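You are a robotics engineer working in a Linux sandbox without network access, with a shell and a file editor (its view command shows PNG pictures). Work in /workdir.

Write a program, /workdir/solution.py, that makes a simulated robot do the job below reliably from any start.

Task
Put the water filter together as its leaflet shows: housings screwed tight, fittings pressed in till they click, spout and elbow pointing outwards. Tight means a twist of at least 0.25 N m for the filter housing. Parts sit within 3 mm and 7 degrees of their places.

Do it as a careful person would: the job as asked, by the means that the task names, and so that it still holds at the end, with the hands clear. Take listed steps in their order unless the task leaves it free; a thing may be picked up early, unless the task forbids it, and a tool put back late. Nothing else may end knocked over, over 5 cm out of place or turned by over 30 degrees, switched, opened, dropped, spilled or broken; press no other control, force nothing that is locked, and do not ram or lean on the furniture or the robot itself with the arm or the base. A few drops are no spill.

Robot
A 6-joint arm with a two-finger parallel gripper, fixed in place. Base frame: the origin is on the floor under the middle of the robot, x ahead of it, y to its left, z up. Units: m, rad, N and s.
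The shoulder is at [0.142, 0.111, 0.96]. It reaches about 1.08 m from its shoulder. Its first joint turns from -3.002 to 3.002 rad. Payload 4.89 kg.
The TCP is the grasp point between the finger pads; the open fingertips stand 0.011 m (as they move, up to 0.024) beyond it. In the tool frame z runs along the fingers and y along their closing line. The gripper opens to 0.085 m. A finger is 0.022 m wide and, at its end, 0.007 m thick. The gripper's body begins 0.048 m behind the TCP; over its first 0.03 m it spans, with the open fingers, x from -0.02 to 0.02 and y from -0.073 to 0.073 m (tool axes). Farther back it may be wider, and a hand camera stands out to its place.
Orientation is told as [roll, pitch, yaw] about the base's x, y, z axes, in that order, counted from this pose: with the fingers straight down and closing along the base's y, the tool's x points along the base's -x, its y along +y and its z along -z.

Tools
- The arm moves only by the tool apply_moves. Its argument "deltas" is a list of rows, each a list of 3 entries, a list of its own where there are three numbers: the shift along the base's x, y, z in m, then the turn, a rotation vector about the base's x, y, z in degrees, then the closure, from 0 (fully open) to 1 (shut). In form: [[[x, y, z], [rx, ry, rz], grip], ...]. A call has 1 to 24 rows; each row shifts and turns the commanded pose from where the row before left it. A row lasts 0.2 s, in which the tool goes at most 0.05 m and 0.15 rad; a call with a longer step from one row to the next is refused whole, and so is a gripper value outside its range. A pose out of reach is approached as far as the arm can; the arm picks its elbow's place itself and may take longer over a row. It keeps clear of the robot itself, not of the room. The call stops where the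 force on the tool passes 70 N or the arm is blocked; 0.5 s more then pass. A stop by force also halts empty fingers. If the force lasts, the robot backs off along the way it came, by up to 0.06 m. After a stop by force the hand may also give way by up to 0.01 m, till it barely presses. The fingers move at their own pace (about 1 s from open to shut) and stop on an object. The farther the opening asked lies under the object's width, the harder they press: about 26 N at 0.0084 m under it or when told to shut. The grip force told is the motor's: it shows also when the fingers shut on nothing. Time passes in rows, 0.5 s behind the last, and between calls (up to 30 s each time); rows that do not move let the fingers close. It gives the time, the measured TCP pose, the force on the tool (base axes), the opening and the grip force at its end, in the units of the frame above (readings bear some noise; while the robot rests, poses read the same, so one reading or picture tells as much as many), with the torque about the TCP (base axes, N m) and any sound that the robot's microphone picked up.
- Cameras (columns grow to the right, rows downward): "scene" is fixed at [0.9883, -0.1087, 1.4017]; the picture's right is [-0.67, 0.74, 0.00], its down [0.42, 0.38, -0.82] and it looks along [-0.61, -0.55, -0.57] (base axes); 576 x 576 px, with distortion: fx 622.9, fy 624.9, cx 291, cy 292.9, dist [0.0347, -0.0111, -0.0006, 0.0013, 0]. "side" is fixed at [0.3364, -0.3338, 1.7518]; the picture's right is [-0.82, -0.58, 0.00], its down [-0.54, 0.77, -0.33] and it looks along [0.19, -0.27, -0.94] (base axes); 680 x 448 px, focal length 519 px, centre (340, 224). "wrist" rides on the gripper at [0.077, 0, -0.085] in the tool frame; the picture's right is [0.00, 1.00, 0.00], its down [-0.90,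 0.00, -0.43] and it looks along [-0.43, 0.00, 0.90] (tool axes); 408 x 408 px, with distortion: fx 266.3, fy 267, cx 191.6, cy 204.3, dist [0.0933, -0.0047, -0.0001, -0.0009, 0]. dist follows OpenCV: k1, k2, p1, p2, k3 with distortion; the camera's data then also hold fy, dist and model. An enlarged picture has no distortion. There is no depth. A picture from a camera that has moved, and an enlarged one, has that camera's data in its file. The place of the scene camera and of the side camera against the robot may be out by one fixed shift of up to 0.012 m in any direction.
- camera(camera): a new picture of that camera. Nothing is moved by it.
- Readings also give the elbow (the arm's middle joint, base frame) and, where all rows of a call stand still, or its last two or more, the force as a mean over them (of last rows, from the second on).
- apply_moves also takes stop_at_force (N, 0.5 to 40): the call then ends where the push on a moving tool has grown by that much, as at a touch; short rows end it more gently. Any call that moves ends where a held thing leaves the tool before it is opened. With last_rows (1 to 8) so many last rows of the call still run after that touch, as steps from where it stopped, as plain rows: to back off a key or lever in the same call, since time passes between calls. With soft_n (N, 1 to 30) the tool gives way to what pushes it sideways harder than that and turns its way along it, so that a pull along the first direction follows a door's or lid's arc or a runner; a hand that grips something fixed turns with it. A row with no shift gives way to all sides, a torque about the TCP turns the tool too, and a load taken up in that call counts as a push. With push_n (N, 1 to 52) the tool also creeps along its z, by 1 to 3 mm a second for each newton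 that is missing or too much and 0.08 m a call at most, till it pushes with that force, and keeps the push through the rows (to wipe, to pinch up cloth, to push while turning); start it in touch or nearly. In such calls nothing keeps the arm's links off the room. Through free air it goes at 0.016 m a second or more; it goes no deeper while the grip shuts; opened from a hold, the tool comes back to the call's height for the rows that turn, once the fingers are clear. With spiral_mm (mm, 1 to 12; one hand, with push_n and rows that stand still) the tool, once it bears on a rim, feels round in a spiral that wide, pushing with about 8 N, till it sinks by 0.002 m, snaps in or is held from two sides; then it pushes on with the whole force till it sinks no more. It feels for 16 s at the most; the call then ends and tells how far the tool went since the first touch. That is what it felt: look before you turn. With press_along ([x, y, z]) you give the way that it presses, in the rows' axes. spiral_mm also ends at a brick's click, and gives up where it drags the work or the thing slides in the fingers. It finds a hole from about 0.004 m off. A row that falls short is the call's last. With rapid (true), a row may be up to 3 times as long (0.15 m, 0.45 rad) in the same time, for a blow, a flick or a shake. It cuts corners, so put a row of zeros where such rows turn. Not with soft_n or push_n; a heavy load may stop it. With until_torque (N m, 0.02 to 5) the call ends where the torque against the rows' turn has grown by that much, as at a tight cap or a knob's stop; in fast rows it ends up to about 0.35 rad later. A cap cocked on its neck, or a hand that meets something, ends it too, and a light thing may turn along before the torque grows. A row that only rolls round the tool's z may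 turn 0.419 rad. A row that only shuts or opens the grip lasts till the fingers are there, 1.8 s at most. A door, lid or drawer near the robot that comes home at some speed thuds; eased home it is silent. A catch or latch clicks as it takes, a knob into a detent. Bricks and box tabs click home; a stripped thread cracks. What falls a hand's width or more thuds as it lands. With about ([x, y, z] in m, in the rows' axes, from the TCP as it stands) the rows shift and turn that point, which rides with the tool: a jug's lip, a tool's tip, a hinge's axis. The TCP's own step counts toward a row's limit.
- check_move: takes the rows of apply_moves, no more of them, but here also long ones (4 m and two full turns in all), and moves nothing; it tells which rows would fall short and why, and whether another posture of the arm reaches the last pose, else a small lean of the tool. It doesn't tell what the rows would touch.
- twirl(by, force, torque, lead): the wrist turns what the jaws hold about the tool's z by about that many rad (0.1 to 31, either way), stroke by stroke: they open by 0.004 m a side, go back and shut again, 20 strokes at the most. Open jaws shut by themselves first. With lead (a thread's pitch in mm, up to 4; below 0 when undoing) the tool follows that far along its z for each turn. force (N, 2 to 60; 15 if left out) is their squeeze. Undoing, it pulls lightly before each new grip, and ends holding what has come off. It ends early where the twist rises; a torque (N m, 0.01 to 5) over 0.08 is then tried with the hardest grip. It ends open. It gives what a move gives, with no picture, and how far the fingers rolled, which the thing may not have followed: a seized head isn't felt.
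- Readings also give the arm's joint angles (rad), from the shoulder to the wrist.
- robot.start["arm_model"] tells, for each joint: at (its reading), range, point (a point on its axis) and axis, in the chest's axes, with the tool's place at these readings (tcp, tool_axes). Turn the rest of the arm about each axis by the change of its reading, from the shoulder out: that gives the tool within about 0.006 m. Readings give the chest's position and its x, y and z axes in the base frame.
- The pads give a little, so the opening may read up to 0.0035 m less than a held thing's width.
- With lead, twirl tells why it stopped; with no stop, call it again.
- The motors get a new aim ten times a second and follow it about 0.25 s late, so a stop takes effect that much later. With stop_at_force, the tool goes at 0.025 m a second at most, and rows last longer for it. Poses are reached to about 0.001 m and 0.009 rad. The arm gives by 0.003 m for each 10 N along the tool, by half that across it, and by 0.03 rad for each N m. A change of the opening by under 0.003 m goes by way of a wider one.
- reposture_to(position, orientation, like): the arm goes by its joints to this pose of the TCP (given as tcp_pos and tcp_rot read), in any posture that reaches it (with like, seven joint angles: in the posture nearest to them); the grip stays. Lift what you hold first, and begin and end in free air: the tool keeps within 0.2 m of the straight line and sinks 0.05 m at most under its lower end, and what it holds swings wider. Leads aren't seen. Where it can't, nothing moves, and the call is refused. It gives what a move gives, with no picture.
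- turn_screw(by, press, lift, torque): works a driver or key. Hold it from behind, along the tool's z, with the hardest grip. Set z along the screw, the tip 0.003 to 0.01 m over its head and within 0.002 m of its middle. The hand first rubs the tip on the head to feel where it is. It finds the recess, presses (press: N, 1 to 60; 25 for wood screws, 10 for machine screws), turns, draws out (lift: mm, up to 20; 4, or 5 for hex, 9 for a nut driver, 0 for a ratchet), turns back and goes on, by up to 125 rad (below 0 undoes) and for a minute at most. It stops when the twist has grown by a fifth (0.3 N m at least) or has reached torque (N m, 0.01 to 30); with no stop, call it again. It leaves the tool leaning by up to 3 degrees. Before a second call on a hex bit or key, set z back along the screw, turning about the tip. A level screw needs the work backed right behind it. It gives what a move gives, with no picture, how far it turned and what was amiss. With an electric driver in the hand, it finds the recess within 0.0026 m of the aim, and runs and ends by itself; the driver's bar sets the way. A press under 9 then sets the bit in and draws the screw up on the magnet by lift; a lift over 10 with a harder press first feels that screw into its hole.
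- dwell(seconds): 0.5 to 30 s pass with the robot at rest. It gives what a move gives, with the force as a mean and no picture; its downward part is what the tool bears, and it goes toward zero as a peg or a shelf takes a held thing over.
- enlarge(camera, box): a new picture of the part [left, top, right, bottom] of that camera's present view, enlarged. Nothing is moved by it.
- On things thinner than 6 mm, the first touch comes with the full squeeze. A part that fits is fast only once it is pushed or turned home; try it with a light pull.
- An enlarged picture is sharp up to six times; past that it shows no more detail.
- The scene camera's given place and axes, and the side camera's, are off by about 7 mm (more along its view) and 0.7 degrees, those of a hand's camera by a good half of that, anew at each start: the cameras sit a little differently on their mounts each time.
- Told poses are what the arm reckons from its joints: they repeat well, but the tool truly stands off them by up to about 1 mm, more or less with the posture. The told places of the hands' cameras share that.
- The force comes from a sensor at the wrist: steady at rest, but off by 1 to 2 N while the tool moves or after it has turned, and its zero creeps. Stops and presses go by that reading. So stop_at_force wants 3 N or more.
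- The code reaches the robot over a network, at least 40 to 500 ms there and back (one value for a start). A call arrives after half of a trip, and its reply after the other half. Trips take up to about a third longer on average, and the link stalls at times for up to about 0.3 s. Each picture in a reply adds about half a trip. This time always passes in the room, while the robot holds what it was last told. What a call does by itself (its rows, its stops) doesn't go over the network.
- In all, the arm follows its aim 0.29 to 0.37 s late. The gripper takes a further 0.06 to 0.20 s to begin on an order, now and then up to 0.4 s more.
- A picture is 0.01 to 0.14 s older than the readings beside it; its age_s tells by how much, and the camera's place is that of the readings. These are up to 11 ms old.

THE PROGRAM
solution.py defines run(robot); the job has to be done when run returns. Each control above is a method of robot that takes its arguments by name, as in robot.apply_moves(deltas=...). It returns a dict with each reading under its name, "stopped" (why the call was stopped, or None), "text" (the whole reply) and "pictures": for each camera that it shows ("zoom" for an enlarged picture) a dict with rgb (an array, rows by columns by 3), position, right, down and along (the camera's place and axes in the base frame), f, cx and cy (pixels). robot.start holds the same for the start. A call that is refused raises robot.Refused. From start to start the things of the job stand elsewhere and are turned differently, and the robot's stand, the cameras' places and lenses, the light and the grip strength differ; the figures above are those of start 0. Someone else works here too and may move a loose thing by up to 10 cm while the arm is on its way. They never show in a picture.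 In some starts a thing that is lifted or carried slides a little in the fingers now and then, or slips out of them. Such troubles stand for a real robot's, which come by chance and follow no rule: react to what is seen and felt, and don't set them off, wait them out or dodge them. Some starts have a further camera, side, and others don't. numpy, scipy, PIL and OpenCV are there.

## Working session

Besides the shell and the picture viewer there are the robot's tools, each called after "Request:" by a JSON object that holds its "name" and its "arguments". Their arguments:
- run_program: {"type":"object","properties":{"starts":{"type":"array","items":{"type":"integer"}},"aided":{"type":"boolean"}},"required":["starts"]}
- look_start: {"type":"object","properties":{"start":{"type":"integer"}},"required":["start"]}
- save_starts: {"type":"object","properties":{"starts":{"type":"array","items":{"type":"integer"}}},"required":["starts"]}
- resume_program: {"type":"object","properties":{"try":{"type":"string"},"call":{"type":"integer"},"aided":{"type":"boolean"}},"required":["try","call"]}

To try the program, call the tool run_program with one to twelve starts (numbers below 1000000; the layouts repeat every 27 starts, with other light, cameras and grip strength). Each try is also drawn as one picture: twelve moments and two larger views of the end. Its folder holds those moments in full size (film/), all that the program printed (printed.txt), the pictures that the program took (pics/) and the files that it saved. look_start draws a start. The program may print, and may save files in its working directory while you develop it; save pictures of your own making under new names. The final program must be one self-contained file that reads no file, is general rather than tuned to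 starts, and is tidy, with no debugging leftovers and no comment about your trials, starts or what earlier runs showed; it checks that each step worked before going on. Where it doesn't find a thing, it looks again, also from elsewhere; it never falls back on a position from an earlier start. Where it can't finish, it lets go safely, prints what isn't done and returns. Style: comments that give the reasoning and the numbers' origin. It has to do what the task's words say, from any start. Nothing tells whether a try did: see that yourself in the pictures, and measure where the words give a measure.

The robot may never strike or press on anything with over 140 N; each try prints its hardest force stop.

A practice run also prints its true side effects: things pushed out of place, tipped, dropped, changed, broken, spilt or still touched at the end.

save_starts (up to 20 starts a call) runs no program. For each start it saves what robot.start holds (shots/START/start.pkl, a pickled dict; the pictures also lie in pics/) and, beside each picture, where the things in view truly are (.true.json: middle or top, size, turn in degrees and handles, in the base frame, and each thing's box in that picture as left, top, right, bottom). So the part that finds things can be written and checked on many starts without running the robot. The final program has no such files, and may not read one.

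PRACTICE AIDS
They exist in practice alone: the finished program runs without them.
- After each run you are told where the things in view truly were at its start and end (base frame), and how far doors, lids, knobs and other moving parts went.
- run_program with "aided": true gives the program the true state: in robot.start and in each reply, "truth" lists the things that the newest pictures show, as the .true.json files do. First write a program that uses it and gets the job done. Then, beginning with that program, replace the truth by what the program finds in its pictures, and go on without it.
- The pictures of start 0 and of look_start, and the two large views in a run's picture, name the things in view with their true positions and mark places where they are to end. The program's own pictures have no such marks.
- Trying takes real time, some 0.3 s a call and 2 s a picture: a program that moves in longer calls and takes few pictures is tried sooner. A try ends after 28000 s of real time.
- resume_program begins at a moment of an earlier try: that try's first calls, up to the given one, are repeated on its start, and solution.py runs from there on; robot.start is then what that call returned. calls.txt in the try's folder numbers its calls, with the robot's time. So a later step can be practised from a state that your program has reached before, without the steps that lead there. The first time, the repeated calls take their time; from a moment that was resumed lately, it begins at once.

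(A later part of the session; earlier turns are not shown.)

```bash
cd /workdir/dev; cat p1_parts.py
```

```text
"""Assemble the water filter in the order of its leaflet.

The hand camera finds every part by fitting the part's outline to edges in the
pictures, after calibrating itself on the filter base. Each part is then taken
with a grasp that is checked for reach and clearance, looked at in the fingers,
and set into its seat by feel. Parts that lie on their side or are in the way
are first stood up somewhere else; a part that gets lost is searched for again.

Poses are 4 x 4 matrices in metres. The parts' shapes are given in millimetres,
as measured from calibrated close-ups; a part's origin is the middle of its foot
and its z axis points up when it is mounted.
"""
import itertools
import math
from collections import Counter, namedtuple
from functools import cached_property, lru_cache

import cv2
import numpy as np
from numpy.linalg import inv, norm
from scipy.optimize import linprog
from scipy.spatial import ConvexHull
from scipy.spatial.transform import Rotation

MM = 1e-3
DEG = math.pi / 180
UP = np.array([0.0, 0.0, 1.0])
TABLE = 0.74  # height of the bench top


class Trouble(Exception):
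    """A step did not go as planned; the message says what was seen or felt."""


# --------------------------------------------------------------------------
# Geometry
# --------------------------------------------------------------------------

def frame(position=(0, 0, 0), yaw=0.0, pitch=0.0):
    """The pose at a position, pitched about y and then turned about z."""
    cy, sy, cp, sp = math.cos(yaw), math.sin(yaw), math.cos(pitch), math.sin(pitch)
    return np.array([[cy * cp, -sy, cy * sp, position[0]],
                     [sy * cp, cy, sy * sp, position[1]],
                     [-sp, 0, cp, position[2]],
                     [0, 0, 0, 1.0]])


def twist(shift=(0, 0, 0), turn=(0, 0, 0), about=(0, 0, 0)):
    """The motion that turns by a rotation vector about a point, then shifts."""
    motion = np.eye(4)
    motion[:3, :3] = Rotation.from_rotvec(turn).as_matrix()
    motion[:3, 3] = np.add(shift, about) - motion[:3, :3] @ about
    return motion


def shifted(pose, shift):
    moved = pose.copy()
    moved[:3, 3] += shift
    return moved


def place(pose, points):
    return np.asarray(points) @ pose[:3, :3].T + pose[:3, 3]


def turn_between(first, second):
    return Rotation.from_matrix(second[:3, :3] @ first[:3, :3].T).as_rotvec()


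def heading(vector):
    return math.atan2(vector[1], vector[0])


def tilt(pose):
    return math.acos(np.clip(pose[2, 2], -1, 1))


def stands(pose):
    """Whether a thing is the right way up; in a loose hole it may lean by 10 degrees or so."""
    return tilt(pose) < 17 * DEG


def unit(vectors):
    return vectors / np.maximum(norm(vectors, axis=-1, keepdims=True), 1e-12)


def circle(radius, z, x=0.0, y=0.0, count=32):
    """Points on a level circle that is given in millimetres."""
    angle = np.arange(count) * 2 * math.pi / count
    return MM * np.column_stack([x + radius * np.cos(angle), y + radius * np.sin(angle),
                                 np.full(count, float(z))])


def lattice(xs, ys, zs):
    return MM * np.array(list(itertools.product(xs, ys, zs)), float)


# --------------------------------------------------------------------------
# Shapes
# --------------------------------------------------------------------------

class Solid:
    """A convex piece of a thing. `skin` holds points that show its paint."""

    def __init__(self, points, paint=None, skin=(), axis=None, bore=0.0):
        self.points, self.paint, self.axis, self.bore = points, paint, axis, bore
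        self.skin = np.reshape(skin, (-1, 3))
        self.planes = np.unique(ConvexHull(points).equations.round(6), axis=0)
        self.centre = points.mean(axis=0)
        self.radius = norm(points - self.centre, axis=1).max()


def lathe(profile, paint, at=np.eye(4), ends=(0.7, 0.7), bore=0.0):
    """A turned solid from (radius, z) pairs. Its end faces show the paint at
    the fractions `ends` of their radius, or not at all where that is 0."""
    skin = [circle((r0 + r1) / 2, z0 + (z1 - z0) * part, count=8)
            for (r0, z0), (r1, z1) in zip(profile, profile[1:]) if z1 - z0 > 4
            for part in (0.3, 0.7)]
    skin += [circle(r * part, z, count=8)
             for (r, z), part in zip((profile[0], profile[-1]), ends) if part]
    points = np.vstack([circle(r, z) for r, z in profile])
    return Solid(place(at, points), paint, place(at, np.reshape(skin, (-1, 3))),
                 at[:3, 2], bore * MM)


def pipe(corners, radius, paint):
    """A bent tube through (x, z) corners, as a chain of straight pieces."""
    pieces = []
    for (x0, z0), (x1, z1) in zip(corners, corners[1:]):
        at = frame((x0 * MM, 0, z0 * MM), pitch=math.atan2(x1 - x0, z1 - z0))
        length = math.hypot(x1 - x0, z1 - z0)
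        pieces.append(lathe([(radius, 0), (radius, length)], paint, at, (0, 0)))
    return pieces


class Grip:
    """A stretch low..high of an axis of a part, where the pads can squeeze it.

    The axis is the z of the frame `axes`, and the fingers close along its y, turned
    by one of the `azimuths`. A grip off the line of the part's stem `bears` only a
    light push (N). The pads have to cover at least `cover` of the stretch."""

    def __init__(self, width, low, high, azimuths=(0,), axes=np.eye(4), bears=math.inf, cover=3.2):
        self.width, self.low, self.high, self.cover = width * MM, low * MM, high * MM, cover * MM
        self.azimuths, self.axes, self.bears = azimuths, axes, bears


class Kind:
    """What one sort of thing looks like, how it can rest and how it is held.

    `marks` are loops that show as edges besides the outline, `dabs` are further
    (paint, points) pairs, `rests` are (pitch, roll) angles in degrees, `stem` is
    the length of the part's plug, and `clarity` is under 1 where glass or polish
    hides some of the outline."""

    def __init__(self, name, solids, marks=(), dabs=(), grips=(), rests=((0, 0),),
                 is_round=True, stem=0.0, clarity=1.0):
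        self.name, self.solids, self.marks, self.grips = name, solids, marks, grips
        self.is_round, self.stem, self.clarity = is_round, stem * MM, clarity
        self.dabs = [(s.paint, s.skin) for s in solids if s.paint and len(s.skin)] + list(dabs)
        self.points = np.vstack([s.points for s in solids])
        self.centre = (self.points.min(axis=0) + self.points.max(axis=0)) / 2
        self.radius = norm(self.points - self.centre, axis=1).max()
        self.height = self.points[:, 2].max()
        self.attitudes, self.rests = rests, [self.resting(*angles) for angles in rests]
        self.lying = [rest for rest in self.rests if abs(rest[2, 2]) < 0.7]

    def resting(self, pitch, roll):
        """The pose so turned, touching z = 0, with its middle over the origin."""
        pose = frame(pitch=pitch * DEG) @ twist(turn=(roll * DEG, 0, 0))
        middle = place(pose, self.centre)
        return shifted(pose, (-middle[0], -middle[1], -place(pose, self.points)[:, 2].min()))

    @cached_property
    def balls(self):
        """Points all over the thing, as balls of no radius, for clearance checks."""
        points = np.vstack([points for solid in self.solids
                            for points in (solid.points[::3], solid.skin, solid.points[-1:])] + list(self.marks))
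        return np.column_stack([points, np.zeros(len(points))])


class Thing:
    """One part and where it is believed to be; `pose` is None while it is lost."""

    def __init__(self, kind, pose=None):
        self.kind, self.pose = kind, pose
        self.was_at, self.missed, self.mounted = None, 0, False

    @property
    def centre(self):
        return place(self.pose, self.kind.centre)

    @property
    def heights(self):
        """The z of its lowest and its highest point."""
        z = place(self.pose, self.kind.points)[:, 2]
        return z.min(), z.max()


PLATE_TOP, NECK_TOP, SPIGOT_TOP, PORT_TOP = 28.0, 47.8, 62.0, 43.2
RACK_TOP, BLOCK_TOP, CARTRIDGE_TOP = 21.0, 30.0, 98.0
NECKS = {'yellow': (-88, 27), 'black': (0, 27), 'green': (88, 27)}
PORTS = {'blue': (-110, -40), 'black': (-55, -40), 'red': (0, -40),
         'orange': (55, -40), 'steel': (110, -40)}
WIDE_HOLES, NARROW_HOLES = (-156, -104, -52), (0, 52, 104, 156)  # x along the rack
HOUSING_FOOT, THREAD, PITCH = 35.0, 6.0, 3.0  # a tight housing's height, and its thread
STEM, BUNG_STEM = 14.2, 9.0  # all fittings plug in with the same stem
STANDING, ON_SIDE, ON_HEAD = (0, 0), (90, 0), (180, 0)


def at_mm(x, y, z=0.0, yaw=0.0):
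    return frame((x * MM, y * MM, z * MM), yaw)


def stem(paint):
    return lathe([(3.7, 0), (4.6, 1), (4.6, STEM)], paint, ends=(0, 0))


def plank(half_x, half_y, top):
    return Solid(lattice((-half_x, half_x), (-half_y, half_y), (0, top)), 'wood',
                 lattice((-0.8 * half_x, half_x / 6, 0.8 * half_x), (-0.7 * half_y, 0.7 * half_y), (top,)))


def top_edge(half_x, half_y, top):
    return lattice((-half_x, half_x), (-half_y, half_y), (top,))[[0, 1, 3, 2]]


def make_base():
    solids = [Solid(lattice((-135, 135), (-68, 68), (0, PLATE_TOP - 0.5)), 'white',
                    lattice((-125, -44, 44, 125), (0, 55), (PLATE_TOP,)))]
    marks, dabs = [], []
    for paint, (x, y) in NECKS.items():
        solids.append(lathe([(23.2, PLATE_TOP), (23.2, 46), (21.5, NECK_TOP - 0.3)],
                            None, at_mm(x, y)))
        solids.append(lathe([(6, NECK_TOP), (6, 60), (4, SPIGOT_TOP)], None, at_mm(x, y)))
        marks.append(circle(18.25, NECK_TOP - 0.3, x, y))
        dabs.append((paint, circle(13, NECK_TOP, x, y, 8)))
    for paint, (x, y) in PORTS.items():
        solids.append(lathe([(10.25, PLATE_TOP), (10.25, PORT_TOP)], paint, at_mm(x, y), (0, 0.8)))
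    return Kind('filter base', solids, marks, dabs)


def make_cartridge(name, paint):
    body = lathe([(19, 0), (19, CARTRIDGE_TOP)], paint)
    marks = [circle(19, 9), circle(19, 89), circle(6.5, CARTRIDGE_TOP)]
    return Kind(name, [body], marks, grips=[Grip(38, 68, 96), Grip(38, 35, 63), Grip(38, 4, 32)],
                rests=[STANDING, ON_SIDE])


BASE = make_base()
RACK = Kind('rack', [plank(175, 22, RACK_TOP)],
            [top_edge(175, 22, RACK_TOP)] + [circle(6.5, RACK_TOP, x) for x in WIDE_HOLES]
            + [circle(5.2, RACK_TOP, x) for x in NARROW_HOLES])
BLOCK = Kind('spout block', [plank(37.5, 30, BLOCK_TOP)], [top_edge(37.5, 30, BLOCK_TOP)],
             is_round=False)
# The next job's board of upright rods stands close beside the mat.
RODS = Kind('board of rods',
            [plank(55, 84, 22)] + [lathe([(6, 22), (6, top)], paint, at_mm(x, y), (0, 0))
                                   for x in (-30, 30) for y, top, paint in
                                   ((-60, 134, 'green'), (0, 134, 'green'), (60, 174, None))],
            [top_edge(55, 84, 22)], is_round=False)
CARTRIDGES = {'yellow': make_cartridge('sediment cartridge', 'yellow'),
              'black': make_cartridge('carbon cartridge', 'black'),
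              'green': make_cartridge('mineral cartridge', 'green')}
SEAL = Kind('seal', [lathe([(27.3, 0), (27.3, 5.5)], 'red', ends=(0.93, 0.93), bore=23.4)],
            [circle(23.4, 5.5)], grips=[Grip(54.5, 0, 5.8)])
BUNG = Kind('bung', [lathe([(5.1, 0), (6, 1), (6, BUNG_STEM)], 'sky'),
                     lathe([(10, BUNG_STEM), (11, 10), (11, 18), (10, 19)], 'sky', ends=(0.8, 0.7))],
            grips=[Grip(21.8, 10, 18)], rests=[STANDING, (62, 0), ON_SIDE, ON_HEAD], stem=BUNG_STEM)
HOUSING = Kind('housing', [lathe([(27.5, 0), (27.5, 12.5)], None),
                           lathe([(27.8, 12.5), (27.8, 121.3)], 'glass', ends=(0, 0)),
                           lathe([(28.6, 121.3), (28.6, 133.8), (25.5, 137)], 'steel', ends=(0, 0.7))],
               [circle(27.5, 12.5), circle(28.6, 121.3)],
               grips=[Grip(56.3, 116, 134), Grip(55.6, 64, 92), Grip(55.6, 26, 54)],
               rests=[STANDING, ON_SIDE], clarity=0.85)
METER = Kind('pressure meter',
             [stem(None), lathe([(8, STEM), (8, 20.5)], None),
              lathe([(12, 20.5), (16.5, 24.7), (16.5, 38), (14.7, 39)], 'black', ends=(0, 0))],
             [circle(14.7, 39)], [('white', circle(8, 39.1, count=8))],
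             [Grip(33, 24.7, 38)], [STANDING, ON_SIDE, (62, 0), ON_HEAD], stem=STEM)
STOPPER = Kind('flush stopper',
               [stem('red'), lathe([(8, STEM), (9.3, 16.3), (9.3, 30.5), (8, 32)], 'red')],
               grips=[Grip(18.4, 16.3, 30.5)], rests=[STANDING, ON_SIDE, ON_HEAD], stem=STEM)
VALVE = Kind('valve',
             [stem('orange'), lathe([(11.8, STEM), (13.8, 16), (13.8, 31.7), (11.7, 34)], 'orange')],
             grips=[Grip(27, 16, 31.7)], rests=[STANDING, ON_SIDE, ON_HEAD], stem=STEM)
# The elbow's arm and the spout's bow point along their +x.
ARM_AXIS = frame((0, 0, 30.3 * MM), pitch=90 * DEG)
ELBOW = Kind('inlet elbow',
             [stem('blue'), lathe([(9.45, STEM), (9.45, 37.4), (6.3, 40.6)], 'blue'),
              lathe([(8, 5), (8, 26)], 'blue', ARM_AXIS, (0, 0))],
             [place(ARM_AXIS, circle(6.6, 29))],
             grips=[Grip(19, 16, 37, (0, 180)), Grip(35.5, 24, 36.5, (90, 270), at_mm(8.3, 0))],
             rests=[STANDING, ON_HEAD, (0, 90), (0, -90)], is_round=False, stem=STEM)
BOW = [(0, 49.8), (0, 156.5), (9.5, 172), (23, 180.5), (51, 180.5), (65, 174), (71.5, 160.5), (70.5, 139)]
BOW_AXIS = frame((0, 0, 180.5 * MM), pitch=90 * DEG)
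SPOUT_FOOT = Kind('foot', [stem(None), lathe([(10, STEM), (10, 46.8), (7, 49.8)], 'steel', ends=(0, 0))],
                  [circle(10, 46.8)], clarity=0.85)
SPOUT = Kind('spout', SPOUT_FOOT.solids + pipe(BOW, 6, 'steel'), SPOUT_FOOT.marks,
             grips=[Grip(12, 134, 158, (0, 180)), Grip(12, 22, 46, (0, 180), BOW_AXIS, bears=6),
                    Grip(12, 76, 104, (60, 90, 120, 240, 270, 300))],
             rests=[STANDING, (0, 91.7), (0, -91.7)], is_round=False, stem=STEM, clarity=0.85)
```

```bash
cd /workdir/dev; cat p2_vision.py
```

```text
# --------------------------------------------------------------------------
# Vision
# --------------------------------------------------------------------------

# Hue range in degrees and saturation range of each paint under white light.
PAINTS = {'red': (-18, 11, 0.45, 1), 'orange': (11, 36, 0.52, 1), 'yellow': (33, 66, 0.45, 1),
          'green': (85, 170, 0.25, 1), 'sky': (190, 217, 0.42, 1), 'blue': (214, 245, 0.45, 1),
          'wood': (15, 50, 0.15, 0.7), 'glass': (150, 240, 0.04, 0.55)}


def step(value, edge, width):
    """A soft comparison: 0 well under the edge, 1 well over it."""
    return np.clip(0.5 + (value - edge) / width, 0, 1)


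def sample(image, pixels):
    """Bilinear values at pixels of shape (n, m, 2); 0 outside the picture."""
    return cv2.remap(image, pixels.astype(np.float32), None, cv2.INTER_LINEAR)


def colour_slopes(rgb):
    """Squared colour gradient as (cos, sin) of its doubled direction, so that an
    edge counts whichever side is brighter. Logarithms make an edge as strong in
    the hand's shadow as in the light."""
    log = np.log(rgb.astype(np.float32) + 15)
    colour = np.dstack([0.8 * log.mean(axis=2), log[..., 0] - log[..., 1], log[..., 2] - log[..., 1]])
    gx, gy = cv2.Sobel(colour, -1, 1, 0) / 8, cv2.Sobel(colour, -1, 0, 1) / 8
    return np.dstack([(gx * gx - gy * gy).sum(axis=2), 2 * (gx * gy).sum(axis=2)])


def paint_masks(rgb, gains):
    """How well each pixel agrees with each paint, as bytes to save memory."""
    smooth = cv2.GaussianBlur(rgb.astype(np.float32), (0, 0), 0.9)
    hue, saturation, value = cv2.split(cv2.cvtColor((smooth + 3) * gains, cv2.COLOR_RGB2HSV))
    level = value / np.median(value)  # the exposure differs from picture to picture
    masks = {'black': step(-level, -0.75, 0.4) * step(-saturation, -0.45, 0.2),
             'white': step(level, 0.5, 0.3) * step(-saturation, -0.2, 0.12),
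             'steel': step(-saturation, -0.35, 0.2)}
    # Glare clips the strongest channel: it pales a paint and turns orange yellowish.
    glare = step(smooth.max(axis=2), 240, 20)
    for name, (first, last, pale, deep) in PAINTS.items():
        pale, last = pale * (1 - 0.45 * glare), last + 12 * (name == 'orange') * glare
        away = np.abs((hue - (first + last) / 2 + 180) % 360 - 180)
        masks[name] = (step(-away, (first - last) / 2, 6) * step(saturation, pale, pale / 3)
                       * step(-saturation, -deep - 0.05, 0.1))
    return {name: (255 * mask).round().astype(np.uint8) for name, mask in masks.items()}


class View:
    """An undistorted picture with its camera. `mount` corrects the told camera
    pose, `gains` undo the colour cast and `hand` lists solids that block the view."""

    def __init__(self, picture, mount=np.eye(4), gains=(1, 1, 1), hand=()):
        left, _, right = np.linalg.svd(np.column_stack(
            [picture['right'], picture['down'], picture['along']]))
        self.told = frame(picture['position'])
        self.told[:3, :3] = left @ right
        self.rgb, self.f = picture['rgb'], picture['f']
        self.middle = np.array([picture['cx'], picture['cy']])
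        if 'dist' in picture:
            lens = np.array([[self.f, 0, picture['cx']], [0, picture['fy'], picture['cy']], [0, 0, 1]])
            plain = lens.copy()
            plain[1, 1] = self.f
            self.rgb = cv2.undistort(self.rgb, lens, np.asarray(picture['dist'], float), None, plain)
        self.size = np.array(self.rgb.shape[1::-1])
        self.hand = list(hand)
        self.correct(mount, gains)

    def correct(self, mount, gains):
        self.pose = self.told @ mount
        self.eye, self.axes = self.pose[:3, 3], self.pose[:3, :3]
        self.gains, self.masks = np.asarray(gains, np.float32), None

    def project(self, points):
        local = (points - self.eye) @ self.axes
        return self.middle + self.f * local[..., :2] / np.maximum(local[..., 2:], 1e-3)

    def inside(self, pixels, margin=4):
        return np.all((pixels > margin) & (pixels < self.size - 1 - margin), axis=-1)

    def on_level(self, pixels, z):
        """Where the rays of pixels meet the height z."""
        plane = (np.asarray(pixels) - self.middle) / self.f
        rays = np.concatenate([plane, np.ones(plane.shape[:-1] + (1,))], -1) @ self.axes.T
        return self.eye + rays * (z - self.eye[2]) / np.minimum(rays[..., 2:], -1e-3)

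    def scale(self, point):
        """Pixels per metre at a point."""
        return self.f / max((point - self.eye) @ self.axes[:, 2], 1e-3)

    def paint(self, name, pixels=None):
        """How well the given pixels, or all, agree with a paint, from 0 to 1."""
        if self.masks is None:
            self.masks = paint_masks(self.rgb, self.gains)
        mask = self.masks[name] if pixels is None else sample(self.masks[name], pixels)
        return mask * np.float32(1 / 255)

    @cached_property
    def free(self):
        """1 where the hand does not block the picture."""
        mask = np.zeros(self.rgb.shape[:2], np.uint8)
        mask[3:-3, 3:-3] = 1
        for solid, pose in self.hand:
            hull = cv2.convexHull(self.project(place(pose, solid.points)).astype(np.int32))
            cv2.fillConvexPoly(mask, hull, 0)
        return mask

    @cached_property
    def slopes(self):
        return colour_slopes(cv2.GaussianBlur(self.rgb.astype(np.float32), (0, 0), 0.7))

    @cached_property
    def grain(self):
        """The gradient that an edge must exceed to stand out from the noise."""
        return max(0.025, 2.5 * math.sqrt(np.median(norm(self.slopes, axis=2))))

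    @cached_property
    def lines(self):
        """Edge directions with all clear edges equally strong, spread a little."""
        even = self.slopes / (norm(self.slopes, axis=2, keepdims=True) + self.grain ** 2)
        return cv2.GaussianBlur(even.astype(np.float32), (0, 0), 1.0)

    def edges(self, pixels, normals, reach):
        """Offset along the normals to the likeliest edge, and its weight in 0..1."""
        offsets = np.arange(-reach - 1, reach + 1.1, 0.5)
        slopes = sample(self.slopes, pixels[:, None] + offsets[None, :, None] * normals[:, None])
        along = np.sqrt(np.maximum(0, np.einsum('ijk,ik->ij', slopes, doubled(normals))))
        peak = along[:, 2:-2] * (along[:, 2:-2] >= np.maximum(along[:, 1:-3], along[:, 3:-1]))
        best = 2 + np.argmax(peak * np.exp(-(offsets[2:-2] / reach) ** 2), axis=1)
        rows = np.arange(len(pixels))
        before, top, after = along[rows, best - 2], along[rows, best], along[rows, best + 2]
        fine = np.clip(0.5 * (after - before) / np.maximum(2 * top - before - after, 1e-9), -0.5, 0.5)
        strength = peak[rows, best - 2] ** 2
        return offsets[best] + fine, strength / (strength + self.grain ** 2)


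def mosaic(tiles):
    """One picture from enlarged tiles that were taken at one pose, the top left first."""
    first, last = tiles[0], tiles[-1]
    middle = np.array([first['cx'], first['cy']])
    size = middle + (last['rgb'].shape[0] - np.array([last['cx'], last['cy']])) * first['f'] / last['f']
    rgb = np.zeros((int(size[1]), int(size[0]), 3), np.uint8)
    for tile in tiles:
        zoom = first['f'] / tile['f']
        warp = np.column_stack([zoom * np.eye(2), middle - zoom * np.array([tile['cx'], tile['cy']])])
        cv2.warpAffine(tile['rgb'], warp, rgb.shape[1::-1], rgb, borderMode=cv2.BORDER_TRANSPARENT)
    return dict(first, rgb=rgb)


def doubled(normals):
    return np.column_stack([normals[:, 0] ** 2 - normals[:, 1] ** 2,
                            2 * normals[:, 0] * normals[:, 1]])


def posed(things):
    return [(solid, thing.pose) for thing in things if thing.pose is not None
            for solid in thing.kind.solids]


def hidden(eye, points, solids, beyond=0.0):
    """Which points lie behind one of the (solid, pose) pairs, seen from the eye.
    Solids are shrunk by 0.4 mm so that they do not hide their own surface. With
    `beyond`, a solid up to that far behind a point counts as well."""
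    length = norm(points - eye, axis=1)
    rays = (points - eye) / length[:, None]
    covered = np.zeros(len(points), bool)
    for solid, pose in solids:
        to_centre = place(pose, solid.centre) - eye
        near = to_centre @ to_centre - (rays @ to_centre) ** 2 < solid.radius ** 2
        near &= ~covered
        if solid.bore or not near.any():
            continue
        normals = solid.planes[:, :3] @ pose[:3, :3].T
        outside = normals @ (eye - pose[:3, 3]) + solid.planes[:, 3] + 0.4 * MM
        rate = rays[near] @ normals.T
        cross = -outside / np.where(np.abs(rate) < 1e-9, 1e-9, rate)
        enter = np.where(rate < 0, cross, 0).max(axis=1)
        leave = np.where(rate >= 0, cross, np.inf).min(axis=1)
        covered[near] = (enter < leave) & (enter < length[near] + beyond)
    return covered


def outline(view, kind, pose, others=()):
    """The visible points of a thing's outline and marks, with their normals in
    the picture, and the share of them that is neither covered nor out of frame."""
    loops = []
    # The base's plate is left out: its bevel, foot and shadow look all alike.
    for solid in kind.solids[kind is BASE:]:
        points = place(pose, solid.points)
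        loops.append(points[cv2.convexHull(view.project(points).astype(np.float32),
                                           returnPoints=False).ravel()])
    rims = len(loops)
    loops += [place(pose, mark) for mark in kind.marks]
    spacing = max(2.0, view.scale(place(pose, kind.centre)) * min(kind.radius, 0.06) / 20)
    found, normals, is_mark = [], [], []
    for index, loop in enumerate(loops):
        loop = np.vstack([loop, loop[:1]])
        sides = np.diff(view.project(loop), axis=0)
        lengths = np.maximum(norm(sides, axis=1), 1e-9)
        ends = np.cumsum(lengths)
        spots = np.arange(spacing / 2, ends[-1], max(spacing, ends[-1] / 200))
        side = np.searchsorted(ends, spots)
        part = ((ends[side] - spots) / lengths[side])[:, None]
        found.append(loop[side] * part + loop[side + 1] * (1 - part))
        normals.append(sides[side, ::-1] * (1, -1) / lengths[side, None])
        is_mark.append(np.full(len(spots), index >= rims))
    points, normals, is_mark = np.vstack(found), np.vstack(normals), np.concatenate(is_mark)
    # Where two solids of a small part overlap, their paint leaves no edge.
    own = [(solid, pose) for solid in kind.solids]
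    keep = ~hidden(view.eye, points, own)
    if kind is not BASE:
        rim = keep & ~is_mark
        keep[rim] = ~hidden(view.eye, points[rim], own, beyond=0.05)
    points, normals = points[keep], normals[keep]
    seen = view.inside(view.project(points))
    seen[seen] = ~hidden(view.eye, points[seen], view.hand + list(others))
    return points[seen], normals[seen], seen.mean() if len(seen) else 0.0


def paint_match(view, kind, pose, others=()):
    """The mean agreement of the thing's visible skin with its paints."""
    solids = [(solid, pose) for solid in kind.solids] + view.hand + list(others)
    points = place(pose, np.vstack([skin for _, skin in kind.dabs]))
    pixels = view.project(points)
    seen = view.inside(pixels) & ~hidden(view.eye, points, solids)
    paints = np.concatenate([[paint] * len(skin) for paint, skin in kind.dabs])
    shares = [view.paint(paint, pixels[seen & (paints == paint)][None]).mean()
              for paint in sorted(set(paints[seen]))]
    return np.mean(shares) if shares else 0.5


def edge_match(view, kind, pose, others=()):
    """How well a thing's outline lies on a view's edges (0..1), and how much of it shows."""
    points, normals, share = outline(view, kind, pose, others)
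    if len(points) < 10:
        return 0.0, 0.0
    offset, weight = view.edges(view.project(points), normals, 2.5)
    slack = 1.0 + 0.3 * MM * view.scale(points.mean(axis=0))
    return np.mean(weight * np.exp(-(offset / slack) ** 2)) / kind.clarity, share


def match(view, kind, pose, others=()):
    """As edge_match, but the paint has to agree as well."""
    edges, share = edge_match(view, kind, pose, others)
    return edges * min(1.0, 0.15 + 1.2 * paint_match(view, kind, pose, others)), share


def support(views, kind, pose, others=()):
    """The match over several views, each weighted by how much it shows. It is
    lowered where all together show little, since a few edges match by chance."""
    scores, shares = np.array([match(view, kind, pose, others) for view in views]).T
    weights = shares ** 2 + 1e-9
    return scores @ weights / weights.sum() * min(1.0, shares.sum() / 0.7)


def edge_equations(view, kind, pose, others, reach):
    """For each outline point: where it is, how its offset in the picture grows
    with a shift in space, that offset to the nearest edge, and a weight."""
    points, normals, _ = outline(view, kind, pose, others)
    if len(points) < 10:
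        return np.zeros((0, 3)), np.zeros((0, 3)), np.zeros(0), np.zeros(0)
    pixels = view.project(points)
    offset, weight = view.edges(pixels, normals, reach)
    depth = (points - view.eye) @ view.axes[:, 2]
    lean = -np.sum(normals * (pixels - view.middle), axis=1) / view.f
    gradient = np.column_stack([normals, lean]) @ view.axes.T * (view.f / depth)[:, None]
    # Neighbouring points err alike: a view counts as 40 points of 0.7 px at most.
    return points, gradient, offset, weight * min(1.0, 40 / len(points)) / 0.7 ** 2


def solve(rows, offsets, weights, sigma, so_far, reach):
    """Robust least squares with a prior of the given sigma about the start."""
    prior = np.diag(1 / np.square(sigma))
    change = np.zeros(len(sigma))
    for limit in (reach, reach / 2, reach / 3, reach / 3):
        scaled = rows.T * (weights / (1 + ((offsets - rows @ change) / max(limit, 0.7)) ** 2) ** 2)
        change = np.linalg.solve(scaled @ rows + prior, scaled @ offsets - prior @ so_far)
    return change


# Freedom of a fit: standard deviations of shifts along and turns about x, y, z.
FIXED = 1e-6
ON_FLAT = (10 * MM, 10 * MM, FIXED, FIXED, FIXED, 20 * DEG)
PROPPED = (10 * MM, 10 * MM, 3 * MM, 10 * DEG, 10 * DEG, 20 * DEG)
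LEANING = (3 * MM, 3 * MM, 0.5 * MM, 2 * DEG, 2 * DEG, 20 * DEG)
SEATED = (0.2 * MM, 0.2 * MM, 5 * MM, 1 * DEG, 1 * DEG, 10 * DEG)
FREE = (10 * MM, 10 * MM, 10 * MM, 20 * DEG, 20 * DEG, 20 * DEG)


def refine(views, kind, pose, sigma, others=(), reaches=(4, 3, 2), axes=np.eye(3), pivot=None):
    """Move a pose until its outline lies on the views' edges. `sigma` holds along
    `axes`, and turns are about the point `pivot` of the thing."""
    so_far = np.zeros(6)
    for reach in reaches:
        about = place(pose, kind.centre if pivot is None else pivot)
        parts = [edge_equations(view, kind, pose, others, reach) for view in views]
        points, gradient, offsets, weights = (np.concatenate(part) for part in zip(*parts))
        rows = np.hstack([gradient @ axes, np.cross(points - about, gradient) @ axes])
        change = solve(rows, offsets, weights, sigma, so_far, reach)
        so_far += change
        pose = twist(axes @ change[:3], axes @ change[3:], about) @ pose
    return pose


def slide(view, kind, pose, span, others=(), level=True):
    """Try the outline at all shifts up to `span` in the picture. Returns the best
    score and the pose moved there, on its level or else square to the view."""
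    points, normals, share = outline(view, kind, pose, others)
    if len(points) < 10 or share < 0.2:
        return 0.0, pose
    every = max(1, len(points) // 90)
    pixels, direction = view.project(points[::every]), doubled(normals[::every])
    centre = place(pose, kind.centre)
    far = int(min(60, span * view.scale(centre))) + 1
    lines = cv2.copyMakeBorder(view.lines, far, far, far, far, cv2.BORDER_CONSTANT)
    scores = sum(lines[y:y + 2 * far + 1, x:x + 2 * far + 1] @ way.astype(np.float32)
                 for (x, y), way in zip(pixels.round().astype(int), direction)) / len(pixels)
    row, column = np.unravel_index(np.argmax(scores), scores.shape)
    shift = np.array([column - far, row - far])
    if level:
        move = view.on_level(view.project(centre) + shift, centre[2]) - centre
    else:
        move = view.axes[:, :2] @ shift / view.scale(centre)
    return scores[row, column], shifted(pose, move)


def calibrate(views, base, others=()):
    """Fit the hand camera's error on its mount together with the base's pose.
    Views at several turns of the wrist tell the two apart. The priors are the
    task's figures for the hand camera: about 4 mm, more along its view, and
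    0.4 degrees."""
    sigma = (4 * MM, 4 * MM, 8 * MM) + (0.5 * DEG,) * 3 + (20 * MM, 20 * MM, 5 * DEG)
    mount, so_far, sightings = np.eye(4), np.zeros(9), []
    # Each view first finds the base by itself, since they may disagree by 1 cm.
    for view in views:
        seen_at = refine([view], BASE, slide(view, BASE, base, 15 * MM, others)[1], FREE, others,
                         (6, 4, 3, 2))
        score, share = match(view, BASE, seen_at, others)
        if score > 0.4 and share > 0.4:
            sightings.append((view, inv(view.pose) @ seen_at))
    if len(sightings) < 3:
        raise Trouble('saw too little of the base to calibrate the camera')
    for number, reach in enumerate((8, 8, 3, 2, 2)):
        rows, offsets, weights = [], [], []
        for view, from_camera in sightings:
            view.correct(mount, view.gains)
            seen_at = view.pose @ from_camera if number < 2 else base
            points, gradient, offset, weight = edge_equations(view, BASE, seen_at, others, min(reach, 3))
            wanted = place(base @ inv(seen_at), points)
            offsets.append(offset + np.sum(gradient * (points - wanted), axis=1))
            weights.append(weight)
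            rows.append(np.hstack([-gradient @ view.axes,
                                   -np.cross(points - view.eye, gradient) @ view.axes,
                                   gradient[:, :2], np.cross(points - base[:3, 3], gradient)[:, 2:]]))
        change = solve(np.vstack(rows), np.concatenate(offsets), np.concatenate(weights),
                       sigma, so_far, reach)
        so_far += change
        mount = mount @ twist(change[:3], change[3:6])
        base = twist((*change[6:8], 0), (0, 0, change[8]), base[:3, 3]) @ base
    return mount, base


def white_gains(views, base):
    """Colour gains that make the base's plate grey, from its unclipped pixels."""
    spots = place(base, lattice(range(-125, 126, 10), (-12, -4, 56, 62), (PLATE_TOP,)))
    colours = np.vstack([sample(view.rgb, view.project(spots)[None])[0] for view in views]) * 1.0
    colours = colours[(colours.max(axis=1) < 245) & (colours.min(axis=1) > 60)]
    if len(colours) < 20:
        return np.ones(3)
    return 1 / np.median(colours / colours.mean(axis=1, keepdims=True), axis=0)


def blobs(view, mask, z, least, most):
    """Middles, at the height z, of a mask's patches with an area in least..most."""
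    _, _, stats, middles = cv2.connectedComponentsWithStats((mask > 0.5).astype(np.uint8))
    spots = view.on_level(middles[1:], z)
    return [spot for spot, area in zip(spots, stats[1:, cv2.CC_STAT_AREA])
            if area > 8 and least < area / view.scale(spot) ** 2 < most]


def find_base(view):
    """The base's pose from its yellow and green discs, or None. The discs cover
    about 9 cm2 each, less when seen aslant, and stand 176 mm apart."""
    level = TABLE + NECK_TOP * MM
    best, found = 0.3, None
    for yellow, green in itertools.product(blobs(view, view.paint('yellow'), level, 1.5e-4, 16e-4),
                                           blobs(view, view.paint('green'), level, 1.5e-4, 16e-4)):
        if abs(norm(green - yellow) - 176 * MM) < 18 * MM:
            pose = frame((yellow + green) / 2, heading(green - yellow)) @ at_mm(0, -27, -NECK_TOP)
            pose = refine([view], BASE, slide(view, BASE, pose, 8 * MM)[1], ON_FLAT)
            score = match(view, BASE, refine([view], BASE, pose, FREE))[0]
            if score > best:
                best, found = score, pose
    return found


@lru_cache(maxsize=None)
def stencil(kind, attitude):
    """A thing so turned, from above: the height at which most of its edges lie, the
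    points and normals of those edges, and (paint, points) pairs."""
    above = View({'rgb': np.zeros((1200, 1200, 3), np.uint8), 'f': 4000, 'cx': 600, 'cy': 600,
                  'position': 1.5 * UP, 'right': (1, 0, 0), 'down': (0, -1, 0), 'along': -UP})
    pose = kind.resting(*attitude)
    points, normals, _ = outline(above, kind, pose)
    height = np.quantile(points[:, 2], 0.6, method='nearest')
    level = np.abs(points[:, 2] - height) < 10 * MM
    dabs = {}
    for paint, skin in kind.dabs:
        skin = place(pose, skin)
        shows = ~hidden(above.eye, skin, posed([Thing(kind, pose)])) & (skin[:, 2] > height - 10 * MM)
        dabs.setdefault(paint, []).extend(skin[shows])
    return (height, points[level], normals[level] * (1, -1),
            [(paint, np.array(skin)) for paint, skin in dabs.items() if skin])


class Plan:
    """Several views merged into one from straight above, for a first search.
    Only what lies at the height asked for agrees between the views."""

    def __init__(self, views, pose, half_x, half_y, cell=2 * MM):
        self.views, self.pose, self.cell = views, pose, cell
        x, y = np.meshgrid(np.arange(-half_x, half_x, cell), np.arange(-half_y, half_y, cell))
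        self.spots = place(pose, np.dstack([x, y, np.zeros_like(x)]))

    def layers(self, height):
        """For each view, where the cells at that height appear and how much each
        counts: not at all behind the fingers, and less when seen aslant."""
        points = self.spots + height * UP
        for view in self.views:
            pixels = view.project(points).astype(np.float32)
            steep = unit(view.eye - points)[..., 2].astype(np.float32)
            yield view, pixels, sample(view.free, pixels) * steep ** 8

    def merge(self, height, paints):
        """Edge directions (as in View.lines) and paint agreements at a height."""
        lines, agreements, weights = 0.0, 0.0, 1e-3
        for view, pixels, weight in self.layers(height):
            shrink = max(0.5, 0.4 * self.cell * view.scale(self.pose[:3, 3]))
            slopes = colour_slopes(sample(cv2.GaussianBlur(view.rgb, (0, 0), shrink), pixels))
            even = slopes / (norm(slopes, axis=2, keepdims=True) + view.grain ** 2)
            lines = lines + weight[..., None] * even
            agreements = agreements + weight * np.array([view.paint(paint, pixels) for paint in paints])
            weights = weights + weight
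        return cv2.GaussianBlur(lines / weights[..., None], (0, 0), 0.6), agreements / weights

    def correlate(self, field, points, values):
        """For each cell, the mean of `values` times the field at `points` about it."""
        cells = np.round(points[:, :2] / self.cell).astype(int)
        reach = np.abs(cells).max()
        kernel = np.zeros((2 * reach + 1,) * 2, np.float32)
        np.add.at(kernel, (cells[:, 1] + reach, cells[:, 0] + reach), values / len(points))
        return cv2.filter2D(np.ascontiguousarray(field, np.float32), -1, kernel, borderType=cv2.BORDER_CONSTANT)

    def seeds(self, kind, attitude, count):
        """The likeliest poses of a thing with an attitude of (pitch, roll) in degrees."""
        rest, (height, points, normals, dabs) = kind.resting(*attitude), stencil(kind, attitude)
        lines, agreements = self.merge(height, [paint for paint, _ in dabs])
        upright = kind.is_round and abs(rest[2, 2]) > 0.99
        steps = 1 if upright else max(18, int(kind.radius / (0.9 * MM)))  # outer edges within 3 mm
        best, yaws = np.zeros(lines.shape[:2], np.float32), np.zeros(lines.shape[:2])
        for yaw in np.arange(steps) * 2 * math.pi / steps:
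            turn = frame(yaw=yaw)
            ways = doubled(normals @ turn[:2, :2].T)
            edges = sum(self.correlate(lines[..., k], place(turn, points), ways[:, k]) for k in (0, 1))
            paint = np.mean([self.correlate(agreement, place(turn, skin), 1.0)
                             for agreement, (_, skin) in zip(agreements, dabs)], axis=0)
            scores = (np.maximum(edges, 0) + 0.1) * (paint + 0.1)
            yaws[scores > best] = yaw
            best = np.maximum(best, scores)
        found, least = [], max(0.06, 0.25 * best.max())
        while len(found) < count and best.max() > least:
            row, column = np.unravel_index(np.argmax(best), best.shape)
            yaw = heading(self.pose[:3, 0]) + yaws[row, column]
            found.append(frame(self.spots[row, column], yaw) @ rest)
            cv2.circle(best, (int(column), int(row)), int(0.6 * kind.radius / self.cell), 0, -1)
        return found


def find_rack(views, base):
    """The rack's pose, with +y towards the base, or None. It is found by its row
    of dark holes, 52 mm apart, since its wood is much like the bench's."""
    pitch, best, found = 52 * MM, 0.4, None
    for view in views:
        grey = cv2.GaussianBlur(view.rgb.mean(axis=2).astype(np.float32), (0, 0), 0.9)
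        size = int(22 * MM * view.scale(base[:3, 3]))
        pits = grey < 0.75 * cv2.morphologyEx(grey, cv2.MORPH_CLOSE, np.ones((size, size)))
        spots = np.reshape(blobs(view, pits, TABLE + RACK_TOP * MM, 0.3e-4, 2.5e-4), (-1, 3))
        rows = {}
        for first, second in itertools.combinations(spots, 2):
            if abs(norm(second - first) - pitch) < 3 * MM:
                x, y, _ = place(inv(frame(first, heading(second - first))), spots).T
                count = np.round(x / pitch)
                in_row = (np.hypot(x - count * pitch, y) < 4 * MM) & (np.abs(count) < 7)
                if in_row.sum() >= 4:
                    rows[tuple(np.flatnonzero(in_row))] = spots[in_row][np.argsort(x[in_row])]
        for row in sorted(rows.values(), key=len)[-4:]:
            along = frame(row[0] - RACK_TOP * MM * UP, heading(row[-1] - row[0]))
            for missing in range(7 - round(norm(row[-1] - row[0]) / pitch)):
                pose = along @ at_mm(156 - 52 * missing, 0)
                if place(inv(pose), base[:3, 3])[1] < 0:
                    pose = pose @ frame(yaw=math.pi)
                pose = refine([view], RACK, pose, ON_FLAT)
                score = match(view, RACK, pose)[0]
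                if score > best:
                    best, found = score, pose
    return found
```

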